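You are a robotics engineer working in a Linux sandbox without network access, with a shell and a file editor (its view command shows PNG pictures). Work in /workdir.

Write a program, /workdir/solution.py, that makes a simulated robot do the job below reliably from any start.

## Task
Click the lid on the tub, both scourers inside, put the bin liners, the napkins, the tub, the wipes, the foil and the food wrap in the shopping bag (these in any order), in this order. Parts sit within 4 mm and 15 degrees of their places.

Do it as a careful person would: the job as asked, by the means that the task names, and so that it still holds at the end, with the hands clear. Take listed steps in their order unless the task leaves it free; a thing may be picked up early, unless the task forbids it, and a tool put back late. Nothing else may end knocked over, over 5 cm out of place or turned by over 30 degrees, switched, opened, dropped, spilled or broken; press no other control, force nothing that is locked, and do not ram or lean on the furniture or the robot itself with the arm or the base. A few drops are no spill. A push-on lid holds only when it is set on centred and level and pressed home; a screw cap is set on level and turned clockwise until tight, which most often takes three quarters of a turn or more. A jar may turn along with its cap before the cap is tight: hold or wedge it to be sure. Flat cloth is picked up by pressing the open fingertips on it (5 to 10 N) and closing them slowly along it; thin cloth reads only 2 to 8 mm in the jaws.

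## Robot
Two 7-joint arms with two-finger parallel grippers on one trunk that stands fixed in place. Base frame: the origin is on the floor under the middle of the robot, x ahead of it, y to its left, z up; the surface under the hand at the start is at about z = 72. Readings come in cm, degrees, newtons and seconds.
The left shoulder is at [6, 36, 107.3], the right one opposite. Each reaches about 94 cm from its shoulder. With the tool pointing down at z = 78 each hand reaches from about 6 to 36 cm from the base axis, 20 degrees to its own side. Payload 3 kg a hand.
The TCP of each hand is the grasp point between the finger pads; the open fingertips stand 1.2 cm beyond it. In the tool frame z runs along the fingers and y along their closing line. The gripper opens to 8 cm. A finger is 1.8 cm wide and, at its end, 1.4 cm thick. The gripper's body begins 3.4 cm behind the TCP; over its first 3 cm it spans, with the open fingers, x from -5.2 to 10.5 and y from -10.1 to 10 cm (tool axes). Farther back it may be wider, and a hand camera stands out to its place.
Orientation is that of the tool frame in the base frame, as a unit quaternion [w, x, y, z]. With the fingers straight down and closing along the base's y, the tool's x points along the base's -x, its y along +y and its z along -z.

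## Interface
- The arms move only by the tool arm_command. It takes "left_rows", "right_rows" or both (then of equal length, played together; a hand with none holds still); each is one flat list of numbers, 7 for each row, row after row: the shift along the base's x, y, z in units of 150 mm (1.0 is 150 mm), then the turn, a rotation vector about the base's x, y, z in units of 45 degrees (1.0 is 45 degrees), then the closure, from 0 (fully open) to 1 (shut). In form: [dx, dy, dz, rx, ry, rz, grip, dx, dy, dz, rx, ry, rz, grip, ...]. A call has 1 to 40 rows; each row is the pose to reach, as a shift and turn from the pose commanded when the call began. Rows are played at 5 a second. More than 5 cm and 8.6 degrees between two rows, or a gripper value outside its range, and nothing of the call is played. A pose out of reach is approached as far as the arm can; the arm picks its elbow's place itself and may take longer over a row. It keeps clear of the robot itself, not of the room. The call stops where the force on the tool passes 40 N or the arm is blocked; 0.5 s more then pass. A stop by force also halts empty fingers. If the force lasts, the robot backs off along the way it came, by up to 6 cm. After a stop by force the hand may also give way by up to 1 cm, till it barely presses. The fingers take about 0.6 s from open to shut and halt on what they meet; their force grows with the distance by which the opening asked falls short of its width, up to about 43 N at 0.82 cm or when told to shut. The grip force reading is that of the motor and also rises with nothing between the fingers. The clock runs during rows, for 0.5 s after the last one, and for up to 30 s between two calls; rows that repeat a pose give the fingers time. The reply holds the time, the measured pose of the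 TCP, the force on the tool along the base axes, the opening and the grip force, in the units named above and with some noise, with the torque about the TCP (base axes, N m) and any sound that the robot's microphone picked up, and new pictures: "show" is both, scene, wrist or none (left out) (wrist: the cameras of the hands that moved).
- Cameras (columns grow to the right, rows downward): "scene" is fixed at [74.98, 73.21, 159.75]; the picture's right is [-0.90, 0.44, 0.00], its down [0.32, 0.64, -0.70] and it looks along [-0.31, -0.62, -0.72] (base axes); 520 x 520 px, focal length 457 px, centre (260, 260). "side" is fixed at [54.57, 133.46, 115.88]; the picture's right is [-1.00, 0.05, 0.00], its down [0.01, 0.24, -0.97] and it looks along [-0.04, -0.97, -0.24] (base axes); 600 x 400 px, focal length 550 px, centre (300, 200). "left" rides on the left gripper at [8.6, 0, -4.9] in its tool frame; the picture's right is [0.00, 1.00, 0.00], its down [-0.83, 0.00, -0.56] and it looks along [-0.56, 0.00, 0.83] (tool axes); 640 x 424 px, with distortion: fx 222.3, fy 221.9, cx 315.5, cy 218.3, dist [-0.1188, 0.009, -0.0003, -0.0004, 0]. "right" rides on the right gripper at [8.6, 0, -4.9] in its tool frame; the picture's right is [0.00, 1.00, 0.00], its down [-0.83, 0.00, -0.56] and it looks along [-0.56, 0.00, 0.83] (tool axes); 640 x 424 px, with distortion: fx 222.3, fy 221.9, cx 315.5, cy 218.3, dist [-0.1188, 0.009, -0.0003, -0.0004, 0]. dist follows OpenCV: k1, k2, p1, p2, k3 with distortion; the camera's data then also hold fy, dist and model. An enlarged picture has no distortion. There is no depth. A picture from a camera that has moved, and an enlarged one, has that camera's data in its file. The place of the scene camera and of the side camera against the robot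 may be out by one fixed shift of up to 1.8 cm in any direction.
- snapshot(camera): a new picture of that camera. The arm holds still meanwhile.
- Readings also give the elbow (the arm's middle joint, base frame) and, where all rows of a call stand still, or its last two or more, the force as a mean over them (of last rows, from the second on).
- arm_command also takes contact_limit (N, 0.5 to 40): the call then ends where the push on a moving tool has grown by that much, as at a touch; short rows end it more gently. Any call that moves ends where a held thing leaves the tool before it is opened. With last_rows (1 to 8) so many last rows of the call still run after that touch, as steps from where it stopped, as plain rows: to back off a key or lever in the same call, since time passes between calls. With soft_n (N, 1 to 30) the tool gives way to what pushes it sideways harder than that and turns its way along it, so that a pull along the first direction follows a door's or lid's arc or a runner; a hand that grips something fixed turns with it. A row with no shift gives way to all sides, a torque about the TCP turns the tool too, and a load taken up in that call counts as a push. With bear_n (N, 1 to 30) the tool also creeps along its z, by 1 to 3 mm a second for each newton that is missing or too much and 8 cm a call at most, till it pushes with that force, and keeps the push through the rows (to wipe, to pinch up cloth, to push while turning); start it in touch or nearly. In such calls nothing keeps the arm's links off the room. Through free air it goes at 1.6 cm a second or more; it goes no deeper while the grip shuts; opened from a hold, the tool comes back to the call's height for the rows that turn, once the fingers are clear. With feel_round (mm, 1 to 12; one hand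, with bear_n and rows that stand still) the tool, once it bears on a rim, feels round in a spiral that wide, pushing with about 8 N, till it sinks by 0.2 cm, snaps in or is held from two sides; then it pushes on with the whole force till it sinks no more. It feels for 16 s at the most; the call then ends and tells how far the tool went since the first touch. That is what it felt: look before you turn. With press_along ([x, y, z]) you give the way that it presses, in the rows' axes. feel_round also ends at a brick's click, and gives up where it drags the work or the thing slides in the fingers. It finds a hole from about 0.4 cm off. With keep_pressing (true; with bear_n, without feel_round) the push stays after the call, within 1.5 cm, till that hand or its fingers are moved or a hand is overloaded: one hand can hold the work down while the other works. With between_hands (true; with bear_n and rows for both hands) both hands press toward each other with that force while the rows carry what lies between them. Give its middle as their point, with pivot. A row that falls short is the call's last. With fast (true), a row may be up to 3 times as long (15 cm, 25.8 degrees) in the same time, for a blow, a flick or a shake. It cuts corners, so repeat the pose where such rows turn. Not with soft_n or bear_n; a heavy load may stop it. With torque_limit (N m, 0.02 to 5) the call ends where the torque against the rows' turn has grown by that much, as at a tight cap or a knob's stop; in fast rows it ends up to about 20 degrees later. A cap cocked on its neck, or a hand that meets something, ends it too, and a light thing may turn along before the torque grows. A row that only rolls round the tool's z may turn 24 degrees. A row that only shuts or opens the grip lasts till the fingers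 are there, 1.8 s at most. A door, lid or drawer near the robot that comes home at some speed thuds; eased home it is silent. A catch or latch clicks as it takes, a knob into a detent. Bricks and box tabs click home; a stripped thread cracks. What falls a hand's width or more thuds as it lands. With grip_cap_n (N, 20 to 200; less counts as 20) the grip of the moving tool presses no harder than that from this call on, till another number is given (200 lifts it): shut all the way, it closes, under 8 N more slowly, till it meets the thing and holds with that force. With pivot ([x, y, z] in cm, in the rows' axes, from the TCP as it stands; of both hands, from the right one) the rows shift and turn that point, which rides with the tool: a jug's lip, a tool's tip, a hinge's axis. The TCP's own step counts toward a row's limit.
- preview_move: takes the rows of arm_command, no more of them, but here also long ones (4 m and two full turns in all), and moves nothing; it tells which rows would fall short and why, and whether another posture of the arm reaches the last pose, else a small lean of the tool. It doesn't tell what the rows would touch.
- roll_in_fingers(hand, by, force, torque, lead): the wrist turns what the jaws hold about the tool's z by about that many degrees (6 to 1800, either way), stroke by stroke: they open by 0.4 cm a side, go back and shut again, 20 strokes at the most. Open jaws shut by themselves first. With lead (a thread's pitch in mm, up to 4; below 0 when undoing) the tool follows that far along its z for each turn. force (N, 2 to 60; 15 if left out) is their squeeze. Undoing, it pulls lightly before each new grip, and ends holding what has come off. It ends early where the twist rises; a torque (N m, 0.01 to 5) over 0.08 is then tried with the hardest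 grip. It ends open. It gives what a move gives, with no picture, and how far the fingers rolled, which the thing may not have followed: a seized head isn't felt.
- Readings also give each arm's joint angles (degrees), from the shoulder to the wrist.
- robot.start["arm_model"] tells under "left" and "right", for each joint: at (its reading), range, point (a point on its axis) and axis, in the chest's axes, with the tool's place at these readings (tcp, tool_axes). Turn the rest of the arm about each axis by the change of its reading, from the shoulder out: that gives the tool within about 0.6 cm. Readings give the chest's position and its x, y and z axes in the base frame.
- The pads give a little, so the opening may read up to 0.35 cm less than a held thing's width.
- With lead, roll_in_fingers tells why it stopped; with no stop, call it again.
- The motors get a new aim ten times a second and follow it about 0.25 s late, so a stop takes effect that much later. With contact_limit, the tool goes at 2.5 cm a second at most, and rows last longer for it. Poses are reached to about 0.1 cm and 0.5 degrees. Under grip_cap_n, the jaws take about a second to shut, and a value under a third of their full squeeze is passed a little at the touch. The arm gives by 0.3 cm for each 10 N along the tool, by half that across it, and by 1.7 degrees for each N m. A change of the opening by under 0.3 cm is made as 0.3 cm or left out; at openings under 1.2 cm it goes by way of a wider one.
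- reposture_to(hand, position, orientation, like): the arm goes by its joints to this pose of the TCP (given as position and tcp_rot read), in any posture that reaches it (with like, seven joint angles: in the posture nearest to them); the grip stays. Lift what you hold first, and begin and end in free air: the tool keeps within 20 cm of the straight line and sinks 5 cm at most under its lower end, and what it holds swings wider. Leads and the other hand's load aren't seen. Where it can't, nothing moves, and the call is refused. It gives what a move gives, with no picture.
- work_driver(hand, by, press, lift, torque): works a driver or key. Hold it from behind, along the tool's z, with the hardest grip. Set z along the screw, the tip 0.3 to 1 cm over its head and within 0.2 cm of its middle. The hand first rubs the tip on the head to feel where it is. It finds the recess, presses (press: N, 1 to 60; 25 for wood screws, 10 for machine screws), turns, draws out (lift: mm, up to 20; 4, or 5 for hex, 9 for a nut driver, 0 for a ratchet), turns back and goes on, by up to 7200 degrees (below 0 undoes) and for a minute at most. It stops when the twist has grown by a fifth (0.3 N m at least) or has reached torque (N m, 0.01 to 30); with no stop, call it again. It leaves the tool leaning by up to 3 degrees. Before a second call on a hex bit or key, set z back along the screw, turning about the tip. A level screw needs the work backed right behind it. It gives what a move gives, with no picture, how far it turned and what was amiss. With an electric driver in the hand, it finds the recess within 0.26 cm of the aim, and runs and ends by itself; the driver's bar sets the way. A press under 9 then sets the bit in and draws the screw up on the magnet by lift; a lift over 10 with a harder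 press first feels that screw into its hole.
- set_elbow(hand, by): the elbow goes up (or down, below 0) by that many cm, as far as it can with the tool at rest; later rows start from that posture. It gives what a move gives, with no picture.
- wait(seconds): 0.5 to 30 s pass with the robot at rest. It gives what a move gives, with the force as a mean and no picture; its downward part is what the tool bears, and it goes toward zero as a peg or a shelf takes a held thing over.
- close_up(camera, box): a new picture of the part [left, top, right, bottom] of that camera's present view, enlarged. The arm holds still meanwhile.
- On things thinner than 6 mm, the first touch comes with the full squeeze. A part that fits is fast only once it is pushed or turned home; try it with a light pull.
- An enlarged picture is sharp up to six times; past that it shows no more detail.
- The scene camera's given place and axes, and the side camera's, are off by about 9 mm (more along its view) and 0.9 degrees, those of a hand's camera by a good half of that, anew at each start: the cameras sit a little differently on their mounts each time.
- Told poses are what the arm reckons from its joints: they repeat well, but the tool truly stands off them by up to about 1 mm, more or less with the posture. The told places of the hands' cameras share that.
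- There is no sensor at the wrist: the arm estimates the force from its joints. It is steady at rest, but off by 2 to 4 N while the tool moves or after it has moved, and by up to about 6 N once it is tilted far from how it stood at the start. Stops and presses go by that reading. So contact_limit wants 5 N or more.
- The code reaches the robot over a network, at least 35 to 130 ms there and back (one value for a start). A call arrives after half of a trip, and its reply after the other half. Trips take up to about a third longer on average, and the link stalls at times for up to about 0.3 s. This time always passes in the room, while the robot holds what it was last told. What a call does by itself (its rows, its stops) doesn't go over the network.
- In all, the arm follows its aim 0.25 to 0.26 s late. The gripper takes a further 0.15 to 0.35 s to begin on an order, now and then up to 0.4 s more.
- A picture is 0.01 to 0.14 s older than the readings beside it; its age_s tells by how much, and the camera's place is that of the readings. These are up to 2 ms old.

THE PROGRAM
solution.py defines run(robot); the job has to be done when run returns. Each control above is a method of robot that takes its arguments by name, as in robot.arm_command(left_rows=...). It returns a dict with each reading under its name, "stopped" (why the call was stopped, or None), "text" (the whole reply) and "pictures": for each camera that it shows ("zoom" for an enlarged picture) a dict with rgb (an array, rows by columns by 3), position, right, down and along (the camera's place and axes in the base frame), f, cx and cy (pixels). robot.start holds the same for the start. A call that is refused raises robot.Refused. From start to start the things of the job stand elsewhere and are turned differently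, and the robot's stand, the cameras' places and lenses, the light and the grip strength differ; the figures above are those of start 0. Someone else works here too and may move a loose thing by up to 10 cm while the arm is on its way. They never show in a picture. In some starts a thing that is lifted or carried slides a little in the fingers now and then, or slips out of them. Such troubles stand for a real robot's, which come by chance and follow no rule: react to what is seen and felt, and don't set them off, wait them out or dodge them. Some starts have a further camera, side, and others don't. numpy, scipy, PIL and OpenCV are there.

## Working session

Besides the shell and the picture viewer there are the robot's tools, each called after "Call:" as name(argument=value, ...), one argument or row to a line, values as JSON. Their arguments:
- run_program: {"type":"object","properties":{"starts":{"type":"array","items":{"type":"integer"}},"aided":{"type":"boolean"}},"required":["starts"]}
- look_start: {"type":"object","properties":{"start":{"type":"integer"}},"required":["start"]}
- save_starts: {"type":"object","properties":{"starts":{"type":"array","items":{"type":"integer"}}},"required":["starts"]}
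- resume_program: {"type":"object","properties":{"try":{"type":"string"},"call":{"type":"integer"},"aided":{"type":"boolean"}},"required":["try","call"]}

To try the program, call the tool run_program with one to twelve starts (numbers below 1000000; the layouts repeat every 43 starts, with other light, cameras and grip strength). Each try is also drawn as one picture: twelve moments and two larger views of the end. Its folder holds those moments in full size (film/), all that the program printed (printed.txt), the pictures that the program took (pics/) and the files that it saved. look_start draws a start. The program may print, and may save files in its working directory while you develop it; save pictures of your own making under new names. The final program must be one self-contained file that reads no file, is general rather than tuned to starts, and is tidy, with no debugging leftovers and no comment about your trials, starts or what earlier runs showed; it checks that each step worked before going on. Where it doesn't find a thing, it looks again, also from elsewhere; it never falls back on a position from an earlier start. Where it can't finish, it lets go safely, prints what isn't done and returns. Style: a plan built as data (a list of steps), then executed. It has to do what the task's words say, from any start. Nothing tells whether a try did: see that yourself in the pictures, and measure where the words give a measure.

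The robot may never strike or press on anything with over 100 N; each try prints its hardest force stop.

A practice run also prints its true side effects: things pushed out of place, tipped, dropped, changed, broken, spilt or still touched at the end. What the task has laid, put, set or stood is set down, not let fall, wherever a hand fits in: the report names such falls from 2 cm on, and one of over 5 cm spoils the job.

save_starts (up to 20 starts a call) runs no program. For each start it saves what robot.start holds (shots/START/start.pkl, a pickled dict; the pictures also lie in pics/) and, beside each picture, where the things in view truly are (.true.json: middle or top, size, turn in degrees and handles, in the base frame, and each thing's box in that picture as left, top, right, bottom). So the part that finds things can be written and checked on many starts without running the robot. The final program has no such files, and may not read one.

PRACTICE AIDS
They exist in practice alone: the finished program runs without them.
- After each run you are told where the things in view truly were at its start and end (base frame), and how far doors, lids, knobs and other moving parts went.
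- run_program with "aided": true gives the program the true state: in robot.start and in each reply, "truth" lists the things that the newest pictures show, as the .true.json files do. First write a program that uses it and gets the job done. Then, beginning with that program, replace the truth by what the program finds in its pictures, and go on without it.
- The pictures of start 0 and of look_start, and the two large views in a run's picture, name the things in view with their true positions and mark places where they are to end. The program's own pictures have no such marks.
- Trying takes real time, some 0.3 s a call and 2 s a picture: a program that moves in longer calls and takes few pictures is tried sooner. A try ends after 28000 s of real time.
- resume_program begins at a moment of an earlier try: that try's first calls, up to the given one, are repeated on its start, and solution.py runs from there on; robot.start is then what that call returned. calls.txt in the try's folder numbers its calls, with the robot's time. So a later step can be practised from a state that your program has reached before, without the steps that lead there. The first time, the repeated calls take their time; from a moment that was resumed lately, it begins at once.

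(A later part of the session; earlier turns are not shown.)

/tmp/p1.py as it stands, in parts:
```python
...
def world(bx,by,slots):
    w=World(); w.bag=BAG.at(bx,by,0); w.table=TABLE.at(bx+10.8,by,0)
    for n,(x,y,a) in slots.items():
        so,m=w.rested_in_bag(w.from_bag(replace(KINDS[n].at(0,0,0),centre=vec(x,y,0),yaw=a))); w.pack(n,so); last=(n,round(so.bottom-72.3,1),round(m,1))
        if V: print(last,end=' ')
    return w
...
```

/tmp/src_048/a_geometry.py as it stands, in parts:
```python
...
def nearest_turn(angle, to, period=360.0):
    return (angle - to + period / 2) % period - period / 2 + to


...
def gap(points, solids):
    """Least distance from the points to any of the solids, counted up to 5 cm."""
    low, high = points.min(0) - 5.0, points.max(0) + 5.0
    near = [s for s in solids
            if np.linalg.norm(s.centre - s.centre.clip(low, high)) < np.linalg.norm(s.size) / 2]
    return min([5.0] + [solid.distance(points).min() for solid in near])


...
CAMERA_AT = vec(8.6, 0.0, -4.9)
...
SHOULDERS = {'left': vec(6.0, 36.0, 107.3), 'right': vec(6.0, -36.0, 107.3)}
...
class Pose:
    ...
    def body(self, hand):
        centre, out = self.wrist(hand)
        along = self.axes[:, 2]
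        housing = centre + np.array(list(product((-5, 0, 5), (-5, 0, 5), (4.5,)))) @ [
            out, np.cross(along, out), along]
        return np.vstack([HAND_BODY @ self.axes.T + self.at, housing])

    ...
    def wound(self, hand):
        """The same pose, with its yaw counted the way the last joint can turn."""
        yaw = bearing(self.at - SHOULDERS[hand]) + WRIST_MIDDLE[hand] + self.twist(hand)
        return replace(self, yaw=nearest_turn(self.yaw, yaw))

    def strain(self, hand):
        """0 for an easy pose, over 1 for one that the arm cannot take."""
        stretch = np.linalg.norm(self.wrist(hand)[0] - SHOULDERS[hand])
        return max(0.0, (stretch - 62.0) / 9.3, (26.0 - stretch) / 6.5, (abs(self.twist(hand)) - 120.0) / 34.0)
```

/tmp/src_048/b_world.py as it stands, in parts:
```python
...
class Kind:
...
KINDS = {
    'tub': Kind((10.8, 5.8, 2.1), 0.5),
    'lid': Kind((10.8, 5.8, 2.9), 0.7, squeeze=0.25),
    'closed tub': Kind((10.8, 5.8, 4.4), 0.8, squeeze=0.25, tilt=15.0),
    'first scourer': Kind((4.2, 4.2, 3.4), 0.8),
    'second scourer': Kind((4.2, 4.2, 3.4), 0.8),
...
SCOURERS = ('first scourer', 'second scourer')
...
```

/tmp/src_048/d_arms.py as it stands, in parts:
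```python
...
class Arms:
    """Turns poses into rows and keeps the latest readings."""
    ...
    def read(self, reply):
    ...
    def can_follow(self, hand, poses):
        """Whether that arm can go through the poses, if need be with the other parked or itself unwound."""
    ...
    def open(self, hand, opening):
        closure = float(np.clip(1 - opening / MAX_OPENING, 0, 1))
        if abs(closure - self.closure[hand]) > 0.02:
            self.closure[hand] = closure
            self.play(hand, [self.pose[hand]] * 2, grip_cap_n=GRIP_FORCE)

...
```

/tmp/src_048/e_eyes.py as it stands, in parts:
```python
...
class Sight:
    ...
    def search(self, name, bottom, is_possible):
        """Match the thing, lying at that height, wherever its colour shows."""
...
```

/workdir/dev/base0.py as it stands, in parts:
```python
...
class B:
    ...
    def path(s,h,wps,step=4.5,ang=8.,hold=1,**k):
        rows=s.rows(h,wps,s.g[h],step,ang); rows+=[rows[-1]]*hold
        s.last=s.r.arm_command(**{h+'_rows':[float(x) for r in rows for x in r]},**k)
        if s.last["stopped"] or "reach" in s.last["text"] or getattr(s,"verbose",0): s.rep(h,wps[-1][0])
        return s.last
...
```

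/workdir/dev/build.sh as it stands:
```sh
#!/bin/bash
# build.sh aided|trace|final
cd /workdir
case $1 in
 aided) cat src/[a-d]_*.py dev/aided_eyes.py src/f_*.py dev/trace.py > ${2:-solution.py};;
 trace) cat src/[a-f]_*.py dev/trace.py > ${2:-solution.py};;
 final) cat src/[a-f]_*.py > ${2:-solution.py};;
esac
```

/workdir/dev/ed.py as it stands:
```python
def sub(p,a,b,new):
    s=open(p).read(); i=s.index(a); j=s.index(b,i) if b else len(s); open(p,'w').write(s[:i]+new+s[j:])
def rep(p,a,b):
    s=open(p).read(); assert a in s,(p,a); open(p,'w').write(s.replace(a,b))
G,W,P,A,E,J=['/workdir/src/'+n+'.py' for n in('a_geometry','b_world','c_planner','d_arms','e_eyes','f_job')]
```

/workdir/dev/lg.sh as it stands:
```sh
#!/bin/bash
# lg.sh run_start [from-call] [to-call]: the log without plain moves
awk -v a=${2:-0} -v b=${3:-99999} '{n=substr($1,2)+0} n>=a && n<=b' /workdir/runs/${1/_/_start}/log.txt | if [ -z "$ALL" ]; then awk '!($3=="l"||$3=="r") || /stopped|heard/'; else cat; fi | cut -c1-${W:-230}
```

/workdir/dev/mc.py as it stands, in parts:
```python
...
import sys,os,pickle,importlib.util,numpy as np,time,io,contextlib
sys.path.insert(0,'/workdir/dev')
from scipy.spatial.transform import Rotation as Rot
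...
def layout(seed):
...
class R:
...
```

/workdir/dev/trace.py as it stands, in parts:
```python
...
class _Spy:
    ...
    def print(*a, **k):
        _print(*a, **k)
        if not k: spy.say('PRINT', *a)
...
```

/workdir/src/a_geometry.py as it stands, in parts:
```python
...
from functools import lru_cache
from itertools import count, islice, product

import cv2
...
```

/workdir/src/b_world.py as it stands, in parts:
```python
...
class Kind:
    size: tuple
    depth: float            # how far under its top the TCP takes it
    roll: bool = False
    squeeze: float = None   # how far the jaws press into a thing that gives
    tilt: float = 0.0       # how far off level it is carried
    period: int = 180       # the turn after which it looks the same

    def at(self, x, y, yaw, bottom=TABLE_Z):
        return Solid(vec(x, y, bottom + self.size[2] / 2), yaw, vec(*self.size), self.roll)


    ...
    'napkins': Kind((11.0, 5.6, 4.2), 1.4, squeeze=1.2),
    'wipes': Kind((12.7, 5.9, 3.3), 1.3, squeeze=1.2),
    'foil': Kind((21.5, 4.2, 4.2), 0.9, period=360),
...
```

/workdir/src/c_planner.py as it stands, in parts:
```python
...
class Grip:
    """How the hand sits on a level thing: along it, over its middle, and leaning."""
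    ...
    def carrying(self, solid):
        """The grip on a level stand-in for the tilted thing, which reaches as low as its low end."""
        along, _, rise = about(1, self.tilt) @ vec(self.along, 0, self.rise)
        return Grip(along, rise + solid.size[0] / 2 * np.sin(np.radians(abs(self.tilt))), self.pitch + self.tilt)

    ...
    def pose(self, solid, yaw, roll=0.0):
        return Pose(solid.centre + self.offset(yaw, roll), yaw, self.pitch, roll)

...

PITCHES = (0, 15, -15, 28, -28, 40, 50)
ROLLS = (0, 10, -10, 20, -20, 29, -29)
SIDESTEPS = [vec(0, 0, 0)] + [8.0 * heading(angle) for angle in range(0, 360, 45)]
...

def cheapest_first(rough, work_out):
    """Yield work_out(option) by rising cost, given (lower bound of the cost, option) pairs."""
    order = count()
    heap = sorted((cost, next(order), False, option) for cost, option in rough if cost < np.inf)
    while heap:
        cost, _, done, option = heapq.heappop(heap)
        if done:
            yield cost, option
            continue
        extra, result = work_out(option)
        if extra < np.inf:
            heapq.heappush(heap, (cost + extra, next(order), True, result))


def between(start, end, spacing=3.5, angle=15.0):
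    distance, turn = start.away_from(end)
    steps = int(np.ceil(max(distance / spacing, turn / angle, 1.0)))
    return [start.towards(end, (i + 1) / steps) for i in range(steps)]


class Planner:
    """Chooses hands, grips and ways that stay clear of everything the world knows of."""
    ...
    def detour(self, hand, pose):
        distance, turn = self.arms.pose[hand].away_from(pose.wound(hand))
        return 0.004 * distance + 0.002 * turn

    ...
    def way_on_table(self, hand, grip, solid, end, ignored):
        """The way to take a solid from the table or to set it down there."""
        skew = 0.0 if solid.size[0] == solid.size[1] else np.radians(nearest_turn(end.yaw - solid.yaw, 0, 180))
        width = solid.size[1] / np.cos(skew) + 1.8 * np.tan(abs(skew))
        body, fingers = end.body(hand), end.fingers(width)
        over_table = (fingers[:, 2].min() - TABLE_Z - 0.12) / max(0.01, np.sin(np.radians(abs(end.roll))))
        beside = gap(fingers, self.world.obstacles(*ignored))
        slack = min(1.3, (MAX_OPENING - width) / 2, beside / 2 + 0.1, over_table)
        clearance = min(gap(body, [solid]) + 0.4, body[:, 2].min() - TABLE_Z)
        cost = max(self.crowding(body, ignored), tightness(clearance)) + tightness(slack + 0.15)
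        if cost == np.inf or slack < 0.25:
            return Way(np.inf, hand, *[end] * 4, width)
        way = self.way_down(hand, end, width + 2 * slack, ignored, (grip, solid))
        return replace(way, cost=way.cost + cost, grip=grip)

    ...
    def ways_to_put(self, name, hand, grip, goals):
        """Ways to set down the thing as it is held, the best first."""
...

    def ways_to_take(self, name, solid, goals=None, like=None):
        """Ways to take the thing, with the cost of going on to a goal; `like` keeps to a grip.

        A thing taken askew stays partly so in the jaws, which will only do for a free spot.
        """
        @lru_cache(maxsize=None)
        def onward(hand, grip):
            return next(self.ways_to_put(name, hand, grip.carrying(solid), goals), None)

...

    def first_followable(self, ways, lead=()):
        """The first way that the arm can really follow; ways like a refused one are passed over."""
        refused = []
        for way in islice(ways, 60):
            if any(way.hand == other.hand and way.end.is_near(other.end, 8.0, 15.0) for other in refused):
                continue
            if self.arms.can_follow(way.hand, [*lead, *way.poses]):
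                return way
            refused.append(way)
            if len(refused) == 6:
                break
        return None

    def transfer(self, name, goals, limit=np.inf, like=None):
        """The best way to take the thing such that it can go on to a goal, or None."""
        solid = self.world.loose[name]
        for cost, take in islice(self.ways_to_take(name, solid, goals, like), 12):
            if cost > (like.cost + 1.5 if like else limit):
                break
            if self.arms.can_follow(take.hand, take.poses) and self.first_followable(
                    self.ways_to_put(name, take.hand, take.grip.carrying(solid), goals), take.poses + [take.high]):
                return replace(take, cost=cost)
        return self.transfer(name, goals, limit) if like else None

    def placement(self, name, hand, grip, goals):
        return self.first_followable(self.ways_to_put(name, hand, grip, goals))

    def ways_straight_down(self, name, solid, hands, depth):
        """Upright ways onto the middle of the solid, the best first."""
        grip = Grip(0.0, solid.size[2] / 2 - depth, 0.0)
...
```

```bash
cd /workdir && cat /tmp/mc1.txt | cut -c1-250; grep -c REPOSTURE runs/052*/log.txt; for r in runs/052*; do python3 - $r <<'E'
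import sys,re
q=[(l.split()[0],l.split()[2],eval(re.search(r" q (\[.*?\])",l).group(1))) for l in open(sys.argv[1]+'/log.txt') if ' q [' in l]
print(sys.argv[1],len(q),'wound',sum(abs(x[2][2])>60 for x in q),max(abs(x[2][0]) for x in q))
E
done; dev/lg.sh 052_24 | awk '/wipes.\]/{f=1} /napkins.\]/{f=0} f' | cut -c1-210
```

```text
100 | cpu 131 | end 351.2 | shoves | 0 | spots | 1 | ok
101 | cpu 32 | end 351.0 | shoves | 0 | spots | 2 | ok
102 | cpu 14 | end 313.0 | shoves | 0 | spots | 0 | ok
103 | cpu 15 | end 319.4 | shoves | 0 | spots | 0 | ok
104 | cpu 17 | end 316.6 | shoves | 0 | spots | 0 | ok
105 | cpu 17 | end 330.2 | shoves | 0 | spots | 0 | ok
106 | cpu 43 | end 352.4 | shoves | 0 | spots | 1 | ok
107 | cpu 18 | end 337.0 | shoves | 0 | spots | 0 | ok
108 | cpu 13 | end 333.2 | shoves | 0 | spots | 0 | ok
109 | cpu 18 | end 307.0 | shoves | 0 | spots | 0 | ok
110 | cpu 48 | end 337.8 | shoves | 0 | spots | 1 | ok
111 | cpu 22 | end 333.0 | shoves | 0 | spots | 1 | ok
112 | cpu 13 | end 314.2 | shoves | 0 | spots | 0 | ok
113 | cpu 13 | end 320.4 | shoves | 0 | spots | 0 | ok
114 | cpu 31 | end 364.0 | shoves | 1 | spots | 2 | ok
115 | cpu 16 | end 316.4 | shoves | 0 | spots | 0 | ok
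116 | cpu 14 | end 310.0 | shoves | 0 | spots | 0 | ok
117 | cpu 14 | end 326.2 | shoves | 0 | spots | 0 | ok
118 | cpu 12 | end 317.0 | shoves | 0 | spots | 0 | ok
119 | cpu 25 | end 346.0 | shoves | 0 | spots | 1 | ok
120 | cpu 13 | end 328.8 | shoves | 0 | spots | 0 | ok
121 | cpu 15 | end 324.2 | shoves | 0 | spots | 0 | ok
122 | cpu 17 | end 334.2 | shoves | 0 | spots | 0 | ok
123 | cpu 13 | end 326.6 | shoves | 0 | spots | 0 | ok
124 | cpu 16 | end 321.8 | shoves | 0 | spots | 0 | ok
125 | cpu 16 | end 315.6 | shoves | 0 | spots | 0 | ok
126 | cpu 23 | end 343.6 | shoves | 0 | spots | 1 | ok
127 | cpu 59 | end 333.4 | shoves | 5 | spots | 7 | Not done: bag the napkins | Setback: no hand can get at the napkins | bag [62. -4.] foil(-4,-28,78) food(2,-37,86) wipe(28,-46,37) napk(27,-14,164) tub(11,32,82) lid(-9,32,101) bin (25,19,99) firs(8
128 | cpu 18 | end 327.4 | shoves | 0 | spots | 0 | ok
129 | cpu 17 | end 318.2 | shoves | 0 | spots | 0 | ok
130 | cpu 13 | end 314.0 | shoves | 0 | spots | 0 | ok
131 | cpu 14 | end 312.6 | shoves | 0 | spots | 0 | ok
132 | cpu 17 | end 320.8 | shoves | 0 | spots | 0 | ok
runs/052_start24/log.txt:0
runs/052_start26/log.txt:0
runs/052_start67/log.txt:0
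runs/052_start69/log.txt:0
runs/052_start24 254 wound 0 85
runs/052_start26 226 wound 28 148
runs/052_start67 217 wound 5 84
runs/052_start69 230 wound 0 45
#254 t=322.4 ===== put_in_bag ['wipes']
#256 t=322.4 transfer 0.9s wipes right c3.4 [ 83.4 -40.4  74. ] y-104 p0 r0 o7.5 3.0 step[0. 0.]
#259 t=329.9 seen 0.4s wipes (83.5,-37.6,77) d0.24 e0.37; napkins (71.8,-29.4,125) d0.27 e0.30   
#261 t=329.9 transfer 0.0s wipes right c2.8 [ 82.8 -40.6  74. ] y-103 p0 r0 o8.0 3.0 step[0. 0.]
#263 t=332.2 seen 0.9s wipes (83.6,-37.5,78) d0.14 e0.21; napkins (71.8,-29.3,125) d0.27 e0.23   
#265 t=332.2 transfer 0.0s wipes right c2.8 [ 82.9 -40.4  74. ] y-102 p0 r0 o8.0 3.0 step[0. 0.]
#271 t=340.8 r 3 [82.91, -40.38, 74.21] F [-0.7, -0.3, 0.9] w 4.06 ff 6.6 q [18, 77, -40, 56, 45, 61, 83]  stopped in row 1 (right hand): the held thing left the tool; the commanded pose is now the measured one
#272 t=342.0 PRINT Setback: the wipes slipped out
#272 t=342.0 ===== recover []
#275 t=345.7 seen 0.5s napkins (71.7,-29.3,125) d0.26 e0.23; wipes (84.9,-39.1,83) d0.24 e0.37   
#275 t=345.7 ===== fold_handle_out []
#276 t=345.7 viewpoint 0.0s right [ 53.1  -5.5 112.1] y-60 p0 r0
#278 t=349.2 seen 0.6s @food wr (52.0,-11.1,38) d0.24 e0.66; @bin lin (49.2,3.5,43) d0.23 e0.73!!; @foil (51.2,-3.9,41) d0.24 e0.83!!; bag (51.7,-4.7,-0) d0.30 e0.94!!  droop [] 
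#278 t=349.2 ===== put_in_bag ['wipes']
#278 t=349.2 transfer 0.1s wipes None
#278 t=349.2 free_spots 1.2s wipes ['left', 'right'] 80
#280 t=349.2 transfer 3.0s wipes right c11.7 [ 84.6 -42.1  74. ] y-97 p15 r0 o6.4 3.0 step[-5.7  5.7]
#282 t=357.1 seen 0.4s napkins (71.7,-29.4,125) d0.25 e0.31   
#284 t=357.1 transfer 1.3s wipes right c11.2 [ 84.6 -42.1  74. ] y-97 p15 r0 o6.4 3.0 step[-5.7  5.7]
#286 t=360.5 seen 0.4s napkins (71.9,-29.3,125) d0.16 e0.23   
#286 t=360.5 transfer 0.1s wipes None
#286 t=360.5 transfer 0.1s wipes None
#287 t=360.5 preview right hand would fall short: row 2, 3, 4 (row 2: the arm is stretched; short by 4.6 cm and 64.0 degrees; another posture of the arm reaches the last pose)
#288 t=360.5 preview right hand would fall short: row 2, 3, 4 (row 2: the arm is stretched; short by 4.6 cm and 64.0 degrees; another posture of the arm reaches the last pose)
#289 t=360.5 preview right hand would fall short: row 1, 2, 3, 4 (row 1: the arm is stretched; short by 0.4 cm and 5.0 degrees; another posture of the arm reaches the last pose)
#290 t=360.5 preview right hand would fall short: row 1, 2, 3, 4 (row 1: the arm is stretched; short by 0.4 cm and 5.0 degrees; another posture of the arm reaches the last pose)
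#291 t=360.5 preview right hand would fall short: row 2, 3, 4 (row 2: the arm is stretched; short by 4.6 cm and 64.0 degrees; another posture of the arm reaches the last pose)
#292 t=360.5 preview right hand would fall short: row 1, 2, 3, 4, 5 (row 1: the arm is stretched; short by 0.4 cm and 5.0 degrees; another posture of the arm reaches the last pose)
#293 t=360.5 preview right hand would fall short: row 2, 3, 4 (row 2: the arm is stretched; short by 4.6 cm and 64.0 degrees; another posture of the arm reaches the last pose)
#294 t=360.5 shove 2.9s wipes right c0.6 [ 86.  -30.3  74.3] y173 p15 r0 o0.5 None step[-5.7  5.7] [ -1.4 -11.4   0. ]
#304 t=392.1 seen 0.1s wipes (83.6,-49.2,82) d0.26 e0.48   
#305 t=392.1 preview right hand would fall short: row 2, 3 (row 2: the arm is stretched; short by 0.7 cm and 16.0 degrees; another posture of the arm reaches the last pose)
#307 t=392.1 transfer 1.0s wipes right c4.3 [ 83.6 -49.2  74. ] y82 p0 r0 o7.3 0.0 step[0. 0.]
#310 t=398.4 seen 0.4s wipes (83.9,-49.3,83) d0.24 e0.29   
#312 t=398.4 transfer 0.1s wipes right c4.8 [ 83.9 -49.3  74. ] y83 p0 r0 o7.0 0.0 step[0. 0.]
#314 t=400.8 seen 0.6s wipes (84.0,-49.5,82) d0.16 e0.12   
#314 t=400.8 transfer 0.0s wipes None
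#314 t=400.8 transfer 0.0s wipes None
#314 t=400.8 free_spots 1.4s wipes ['left', 'right'] 80
#316 t=400.8 transfer 4.4s wipes right c9.4 [ 84.  -49.5  74.3] y58 p-15 r0 o8.0 0.0 step[0. 0.]
#318 t=409.0 seen 1.0s    
#320 t=409.0 transfer 0.2s wipes right c9.3 [ 84.  -49.5  74.3] y59 p-15 r0 o8.0 0.0 step[0. 0.]
#328 t=420.3 placement 0.1s wipes right c0.2 [ 81.  -50.   74.3] y60 p-15 r0 o8.0 0.0 step[0. 0.]
#330 t=421.4 seen 0.3s    
#331 t=421.4 placement 0.1s wipes right c0.2 [ 81.  -50.   74.3] y60 p-15 r0 o8.0 0.0 step[0. 0.]
#338 t=430.4 seen 0.7s wipes (81.2,-50.1,81) d0.17 e0.10   
#340 t=430.4 transfer 0.6s wipes right c2.1 [ 81.2 -50.1  74. ] y81 p0 r0 o8.0 0.0 step[0. 0.]
#342 t=433.3 seen 1.0s wipes (81.2,-50.1,81) d0.16 e0.12   
#344 t=433.3 transfer 0.0s wipes right c2.1 [ 81.2 -50.1  74. ] y81 p0 r0 o8.0 0.0 step[0. 0.]
#352 t=444.3 placement 0.0s wipes right c1.1 [52.5 -9.4 78.5] y-10 p0 r0 o6.6 0.0 step[-0.1  0.7]
#355 t=449.7 seen 0.1s @bin lin (49.3,3.6,42) d0.23 e0.60   
#356 t=449.7 placement 0.0s wipes right c0.8 [52.5 -9.4 78.5] y-10 p0 r0 o6.6 0.0 step[-0.1  0.7]
#364 t=460.6 seen 0.1s @bin lin (49.4,3.7,42) d0.23 e0.55; @foil (51.2,-3.8,41) d0.24 e0.63; @wipes (52.5,-9.7,167) d0.22 e0.28   
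#365 t=460.6 viewpoint 0.0s right [ 53.6  -4.7 112.1] y0 p0 r0
#367 t=462.4 seen 0.4s bag (52.0,-4.5,-0) d0.30 e1.08!!  droop [] 
```

```bash
cd /workdir && python3 - <<'E'
import glob,re
from collections import Counter
C=Counter()
for f in sorted(glob.glob('runs/0[345]*/log.txt')):
    L=open(f).read().splitlines(); last=None
    for i,l in enumerate(L):
        m=re.search(r'transfer \S+ (.*?) (left|right) c\S+ \[.*\] y\S+ p(\S+) r\S+ o\S+ (\S+) step',l)
        if m: last=(m.group(1),abs(float(m.group(4))),f,i)
        elif last and ('placement' in l or 'Setback' in l):
            ok='placement' in l
            if ok:
                for k in L[i:]:
                    if '=====' in k: break
                    if 'slipped' in k: ok=False
            C[last[0],last[1],ok]+=1
            if not ok and last[0] in('wipes','napkins'): print(last, l[:80])
            last=None
for k in sorted({k[:2] for k in C}): print(k,C[k+(True,)],C[k+(False,)])
E
grep -c ok$ /tmp/mc1.txt; grep -v ok$ /tmp/mc1.txt; grep -E "transfer|shove|free_" /tmp/mc/100/log.txt | awk '$4+0>3' | cut -c1-150
```

```text
('wipes', 1.2, 'runs/042_start15/log.txt', 294) #317 t=416.8 PRINT Setback: the wipes slipped out
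('wipes', 0.0, 'runs/045_start21/log.txt', 266) #283 t=373.4 PRINT Setback: the fingers missed the wipes
('napkins', 0.0, 'runs/045_start21/log.txt', 330) #350 t=432.6 PRINT Setback: the place keeps changing
('wipes', 0.0, 'runs/045_start9/log.txt', 283) #294 t=410.2 PRINT Setback: the fingers missed the wipes
('wipes', 3.0, 'runs/052_start24/log.txt', 251) #272 t=342.0 PRINT Setback: the wipes slipped out
('bin liners', 0.0) 39 0
('bin liners', 1.2) 1 0
('closed tub', 0.0) 39 2
('first scourer', 0.0) 47 0
('foil', 0.0) 29 0
('foil', 1.2) 3 0
('foil', 3.0) 8 0
('food wrap', 0.0) 36 0
('food wrap', 1.2) 3 0
('lid', 0.0) 46 2
('lid', 1.2) 4 0
('napkins', 0.0) 31 1
('napkins', 1.2) 5 0
('napkins', 3.0) 12 0
('second scourer', 0.0) 45 1
('tub', 0.0) 5 0
('tub', 1.2) 9 2
('wipes', 0.0) 34 2
('wipes', 1.2) 3 1
('wipes', 3.0) 1 1
33
127 | cpu 59 | end 333.4 | shoves | 5 | spots | 7 | Not done: bag the napkins | Setback: no hand can get at the napkins | bag [62. -4.] foil(-4,-28,78) food(2,-37,86) wipe(28,-46,37) napk(27,-14,164) tub(11,32,82) lid(-9,32,101) bin (25,19,99) firs(8,49,69) seco(27,32,162)
#123 t=154.8 transfer 9.0s bin liners left c2.5 [51.4 16.6 75.2] y-111 p0 r0 o7.8 0.0 step[0. 0.]
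#204 t=260.4 free_spots 9.4s napkins ['left', 'right'] 80
#206 t=260.4 transfer 67.0s napkins right c5.9 [ 68.8 -19.1  74.8] y36 p0 r0 o8.0 0.0 step[ 0. -8.]
```

```bash
cd /workdir && pkill -f mc.py; cat > /tmp/e.py <<'E'
exec(open('dev/ed.py').read())
sub(P,"def cheapest_first","def between",'''def cheapest_first(rough, work_out, limit=np.inf):
    """Yield (cost, result) by rising cost, working out no more options than that takes.

    Rough is a list, or a rising stream, of (part of the cost, option); work_out gives (the rest, result).
    """
    heap = []
    if isinstance(rough, list):
        rough = sorted(rough, key=itemgetter(0))
    for order, (part, option) in enumerate(chain(rough, [(np.inf, None)])):
        while heap and heap[0][0] <= part:
            yield heapq.heappop(heap)[::2]
        if part >= limit:
            return
        rest, result = work_out(option)
        if part + rest < limit:
            heapq.heappush(heap, (part + rest, order, result))


''')
rep(G,"from itertools import count, islice, product\n","from itertools import chain, count, islice, product\nfrom operator import itemgetter\n")
sub(P,"    def ways_to_take(","    def first_followable",'''    def ways_to_take(self, name, solid, exact=False, like=None, limit=np.inf):
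        """Ways to take the thing, the best first; `like` keeps to the grip of an earlier way.

        A thing taken askew stays partly so in the jaws, which will not do where its place is to be exact.
        """
        def work_out(option):
            hand, grip, yaw, roll, skew = option
            end = replace(grip.pose(solid, yaw, roll), yaw=yaw + skew).wound(hand)
            if end.strain(hand) > 1.0:
                return np.inf, None
            way = self.way_on_table(hand, grip, solid, end, (name,))
            return way.cost + self.detour(hand, end), way

        kind, is_round = KINDS[name], name in SCOURERS
        yaws = range(0, 360, 30) if is_round else (solid.yaw, solid.yaw + 180)
        shifts = [shift for shift in SHIFTS if abs(shift) <= max(solid.size[0] / 2 - 2.45, 0)]
        pitches = [pitch for pitch in PITCHES if pitch >= 0 or solid.size[0] / 2 < CAMERA_AT[0]]
        styles = list(product(shifts, pitches, (0,) if exact or is_round else SKEWS, (0.0,)))
        if kind.tilt:
            styles = [(0.0, 0, 0, kind.tilt), (0.0, 0, 0, -kind.tilt)]
        rough = []
        for hand, (shift, pitch, skew, tilt) in product(SHOULDERS, styles):
            grip = Grip(shift, solid.size[2] / 2 - kind.depth + 0.0125 * abs(skew), pitch, tilt)
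            if like and (hand, grip) != (like.hand, like.grip):
                continue
            for yaw, roll in product(yaws, ROLLS if solid.roll else (0,)):
                cost = 0.04 * abs(pitch) + 0.03 * abs(roll) + kind.taper * abs(shift) + 0.15 * abs(skew)
                rough.append((cost + 0.3 * (hand != self.arms.working), (hand, grip, yaw, roll, skew)))
        return cheapest_first(rough, work_out, limit)

''')
sub(P,"    def transfer(","    def placement",'''    def transfer(self, name, goals, limit=np.inf, like=None):
        """The best way to take the thing such that it can go on to a goal, or None."""
        @lru_cache(maxsize=None)
        def onward(hand, grip):
            put = next(self.ways_to_put(name, hand, grip.carrying(solid), goals), None)
            return put.cost if put else np.inf

        solid, bound = self.world.loose[name], like.cost + 1.5 if like else limit
        takes = self.ways_to_take(name, solid, any(goal.in_bag or goal.beside for goal in goals), like, bound)
        for cost, take in islice(cheapest_first(takes, lambda way: (onward(way.hand, way.grip), way), bound), 12):
            if self.arms.can_follow(take.hand, take.poses) and self.first_followable(
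                    self.ways_to_put(name, take.hand, take.grip.carrying(solid), goals), take.poses + [take.high]):
                return replace(take, cost=cost)
        return self.transfer(name, goals, limit) if like else None

''')
rep(P,"PITCHES = (0, 15, -15, 28, -28, 40, 50)\n","SHIFTS = (0.0, 1.2, -1.2, 3.0, -3.0, 5.0, -5.0)\nPITCHES = (0, 15, -15, 28, -28, 34, 40, 50)\nSKEWS = (0, 24, -24, 33, -33)\n")
rep(W,"""    period: int = 180 ""","""    taper: float = 0.3      # what each cm costs that it is held off its middle
    period: int = 180 """)
rep(W,"Kind((12.7, 5.9, 3.3), 1.3, squeeze=1.2)","Kind((12.7, 5.9, 3.3), 1.3, squeeze=1.2, taper=1.8)")
E
python3 /tmp/e.py; grep -n "cheapest_first(" src/*.py | cut -c1-150; export OMP_NUM_THREADS=1; (python3 dev/mc.py L 42 100 20 & python3 dev/mc.py L 127 58 54; wait)
```

```text
src/c_planner.py:72:def cheapest_first(rough, work_out, limit=np.inf):
src/c_planner.py:145:        cost, poses = next(cheapest_first(rough, work_out), (np.inf, [end] * 4))
src/c_planner.py:199:        return (replace(way, cost=cost) for cost, way in cheapest_first(rough, work_out))
src/c_planner.py:229:        return cheapest_first(rough, work_out, limit)
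src/c_planner.py:253:        for cost, take in islice(cheapest_first(takes, lambda way: (onward(way.hand, way.grip), way), bound), 12):
src/c_planner.py:310:        return [Goal(there, cost) for cost, there in islice(cheapest_first(rough, work_out), 80)]
src/c_planner.py:357:        for _, (way, push) in islice(cheapest_first(rough, work_out), 8):
src/c_planner.py:378:        options = cheapest_first(rough, lambda option: (0.0 if self.arms.can_follow(*option) else np.inf,
src/c_planner.py:404:        options = (option for _, option in islice(cheapest_first(rough, work_out), 8))
42 | cpu 28 | end 293.6 | shoves | 5 | spots | 5 | Not done: bag the napkins | Setback: no hand can get at the napkins | bag [62.  6.] foil(-5,-30,83) food(4,-31,76) wipe(18,-42,46) napk(25,-14,154) tub(-4,32,160) lid(25,35,23) bin (2,49,93) firs(23,18,142) seco(21,49,66)
127 | cpu 40 | end 333.4 | shoves | 5 | spots | 7 | Not done: bag the napkins | Setback: no hand can get at the napkins | bag [62. -4.] foil(-4,-28,78) food(2,-37,86) wipe(28,-46,37) napk(27,-14,164) tub(11,32,82) lid(-9,32,101) bin (25,19,99) firs(8,49,69) seco(27,32,162)
100 | cpu 33 | end 351.2 | shoves | 0 | spots | 1 | ok
58 | cpu 25 | end 372.6 | shoves | 1 | spots | 2 | ok
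20 | cpu 21 | end 350.4 | shoves | 1 | spots | 2 | ok
54 | cpu 27 | end 383.4 | shoves | 1 | spots | 3 | ok
```

```bash
cd /workdir && cat > /tmp/c4.py <<'E'
import sys; sys.argv=['x']; sys.path.insert(0,'/workdir/dev')
from mc import *
from itertools import product
for n in (42,127):
  w=layout(n); nm='napkins'; s=w.loose[nm]; w.loose={nm:s}
  r=R(w); a=M.Arms(r); p=M.Planner(w,a); res=[]
  for hand,sh,pi,sk,fl,ro in product(M.SHOULDERS,(-4,-3,0,3,4),(15,-15,22,28,34,40,-22,-28,-34,50),(24,-24,12,-12,0),(0,180),(0,12,-12)):
    g=M.Grip(sh,s.size[2]/2-M.KINDS[nm].depth+.3,pi); e=replace(g.pose(s,s.yaw+fl,ro),yaw=s.yaw+fl+sk).wound(hand)
    if e.strain(hand)<1:
        b=e.body(hand); res.append((round(float(M.gap(b,[w.bag])),2),hand,sh,pi,sk,fl,ro,round(float(e.strain(hand)),2),round(float(M.gap(b,[s])),2),round(float(p.way_on_table(hand,g,s,e,(nm,)).cost),1)))
  print(n); print(*sorted([x for x in res if x[-1]<1e9],key=lambda x:x[-1])[:8],sep='\n'); print(*sorted([x for x in res if x[6]==0],reverse=True)[:4],sep='\n')
E
python3 /tmp/c4.py
```

```text
42
(0.37, 'right', -4, 40, 24, 0, -12, 0.98, -0.27, 8.5)
(-0.21, 'right', -3, 40, 24, 0, -12, 0.9, -0.27, 14.6)
(-0.3, 'right', -3, 34, 24, 0, -12, 0.95, 0.46, 16.2)
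(-0.3, 'right', 3, -34, 24, 180, 12, 0.95, -0.21, 16.2)
(-0.62, 'right', -3, 34, 12, 0, -12, 0.97, 0.09, 20.9)
(-0.62, 'right', 3, -34, 12, 180, 12, 0.97, -0.21, 20.9)
(-1.21, 'right', 0, 34, 24, 0, -12, 0.73, 0.54, 34.1)
(-1.21, 'right', 0, -34, 24, 180, 12, 0.73, 0.54, 35.1)
(-0.46, 'right', -3, 40, 24, 0, 0, 0.96, -0.61, inf)
(-1.49, 'right', 0, 40, 24, 0, 0, 0.75, 0.22, inf)
(-2.17, 'right', 0, 34, 24, 0, 0, 0.81, 0.6, inf)
(-2.17, 'right', 0, -34, 24, 180, 0, 0.81, 0.6, inf)
127
(-1.05, 'right', -4, 34, 0, 0, -12, 1.0, -0.29, 29.2)
(-0.98, 'right', -3, 34, -12, 0, -12, 0.95, -0.29, 32.3)
(-0.98, 'right', 3, -34, -12, 180, 12, 0.95, -0.25, 32.3)
(-1.18, 'right', -3, 34, 0, 0, -12, 0.91, -0.29, 34.4)
(-1.18, 'right', 3, -34, 0, 180, 12, 0.91, -0.04, 34.4)
(-1.28, 'right', -3, 34, 24, 0, 12, 0.96, -0.29, 46.9)
(-1.28, 'right', 3, -34, 24, 180, -12, 0.96, -0.3, 46.9)
(-0.38, 'right', -4, 40, 12, 0, 0, 0.98, -0.61, inf)
(-0.45, 'right', -3, 40, 0, 0, 0, 0.94, -0.61, inf)
(-0.5, 'right', -3, 40, 12, 0, 0, 0.89, -0.61, inf)
(-1.32, 'right', -4, 40, 24, 0, 0, 0.96, -0.61, inf)
```

```bash
cd /workdir && cat > /tmp/e.py <<'E'
exec(open('dev/ed.py').read())
rep(P,"SKEWS = (0, 24, -24, 33, -33)\n","ASKEW = list(product((0, 24, -24, 12, -12), (0, 12, -12)))       # turns and rolls off square to a box\n")
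sub(P,"        kind, is_round = KINDS[name], name in SCOURERS","    def first_followable",'''        kind, is_round = KINDS[name], name in SCOURERS
        yaws = range(0, 360, 30) if is_round else (solid.yaw, solid.yaw + 180)
        shifts = [shift for shift in SHIFTS if abs(shift) <= max(solid.size[0] / 2 - 2.45, 0)]
        pitches = [pitch for pitch in PITCHES if pitch >= 0 or solid.size[0] / 2 < CAMERA_AT[0]]
        styles = [(0.0, 0, kind.tilt), (0.0, 0, -kind.tilt)] if kind.tilt else list(product(shifts, pitches, (0.0,)))
        twists = [(0, 0)] if exact or is_round or kind.tilt else ASKEW
        if solid.roll:
            twists = list(product((0,) if exact else (0, 24, -24), ROLLS))
        rough = []
        for hand, (shift, pitch, tilt), (skew, roll) in product(SHOULDERS, styles, twists):
            askew = np.hypot(skew, 0 if solid.roll else roll)
            grip = Grip(shift, solid.size[2] / 2 - kind.depth + 0.3 * bool(askew), pitch, tilt)
            if like is None or (hand, grip) == (like.hand, like.grip):
                cost = 0.04 * abs(pitch) + 0.03 * abs(roll) + kind.taper * abs(shift) + 0.15 * askew
                rough += [(cost + 0.3 * (hand != self.arms.working), (hand, grip, yaw, roll, skew)) for yaw in yaws]
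        return cheapest_first(rough, work_out, limit)

''')
rep(P,"""        skew = 0.0 if solid.size[0] == solid.size[1] else np.radians(nearest_turn(end.yaw - solid.yaw, 0, 180))
        width = solid.size[1] / np.cos(skew) + 1.8 * np.tan(abs(skew))
""","""        skew = 0.0 if solid.size[0] == solid.size[1] else nearest_turn(end.yaw - solid.yaw, 0, 180)
        askew = np.radians(np.hypot(skew, 0 if solid.roll else end.roll))
        width = solid.size[1] / np.cos(askew) + 1.8 * np.tan(askew)
""")
E
python3 /tmp/e.py; export OMP_NUM_THREADS=1; (python3 dev/mc.py L 42 100 20 & python3 dev/mc.py L 127 58 54; wait); grep -h "transfer" /tmp/mc/{42,127}/log.txt | grep napk | cut -c1-140
```

```text
42 | cpu 25 | end 352.2 | shoves | 1 | spots | 1 | ok
127 | cpu 29 | end 382.0 | shoves | 1 | spots | 3 | ok
58 | cpu 32 | end 372.2 | shoves | 1 | spots | 2 | ok
100 | cpu 51 | end 351.2 | shoves | 0 | spots | 1 | ok
20 | cpu 24 | end 354.2 | shoves | 1 | spots | 2 | ok
54 | cpu 41 | end 384.2 | shoves | 1 | spots | 3 | ok
#206 t=256.6 transfer 0.0s napkins None
#206 t=256.6 transfer 0.7s napkins None
#208 t=256.6 transfer 3.2s napkins right c26.9 [89.1 -9.4 75.1] y178 p34 r-12 o8.0 -3.0 step[-0.  -8.7]
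#213 t=265.2 transfer 2.5s napkins right c26.1 [89.1 -9.4 75.1] y178 p34 r-12 o8.0 -3.0 step[-0.  -8.7]
#216 t=266.8 transfer 2.5s napkins right c26.0 [89.1 -9.4 75.1] y178 p34 r-12 o8.0 -3.0 step[-0.  -8.7]
#232 t=285.2 transfer 0.7s napkins right c2.3 [ 79.  -24.   74.8] y180 p0 r0 o8.0 0.0 step[0. 0.]
#235 t=287.0 transfer 0.1s napkins right c2.2 [ 79.  -24.   74.8] y180 p0 r0 o8.0 0.0 step[0. 0.]
#241 t=293.2 transfer 0.0s napkins None
#241 t=293.2 transfer 0.7s napkins None
#243 t=293.2 transfer 2.2s napkins right c13.0 [ 85.4 -17.6  75.1] y-28 p0 r12 o8.0 -3.0 step[-0.3 -8.7]
#247 t=296.6 transfer 0.7s napkins right c12.8 [ 85.4 -17.6  75.1] y-28 p0 r12 o8.0 -3.0 step[-0.3 -8.7]
#250 t=298.2 transfer 0.6s napkins right c12.7 [ 85.4 -17.6  75.1] y-28 p0 r12 o8.0 -3.0 step[-0.3 -8.7]
#266 t=316.4 transfer 0.7s napkins right c2.2 [ 84.  -30.6  74.8] y-30 p-15 r0 o8.0 1.2 step[0. 0.]
#269 t=317.8 transfer 0.0s napkins right c2.1 [ 84.  -30.6  74.8] y-30 p-15 r0 o8.0 1.2 step[0. 0.]
```

```bash
cd /workdir && export OMP_NUM_THREADS=1; dev/build.sh trace; nohup python3 dev/mc.py 133 230 > /tmp/mc1.txt 2>&1 &
sleep 1
```

```text
(no output)
```

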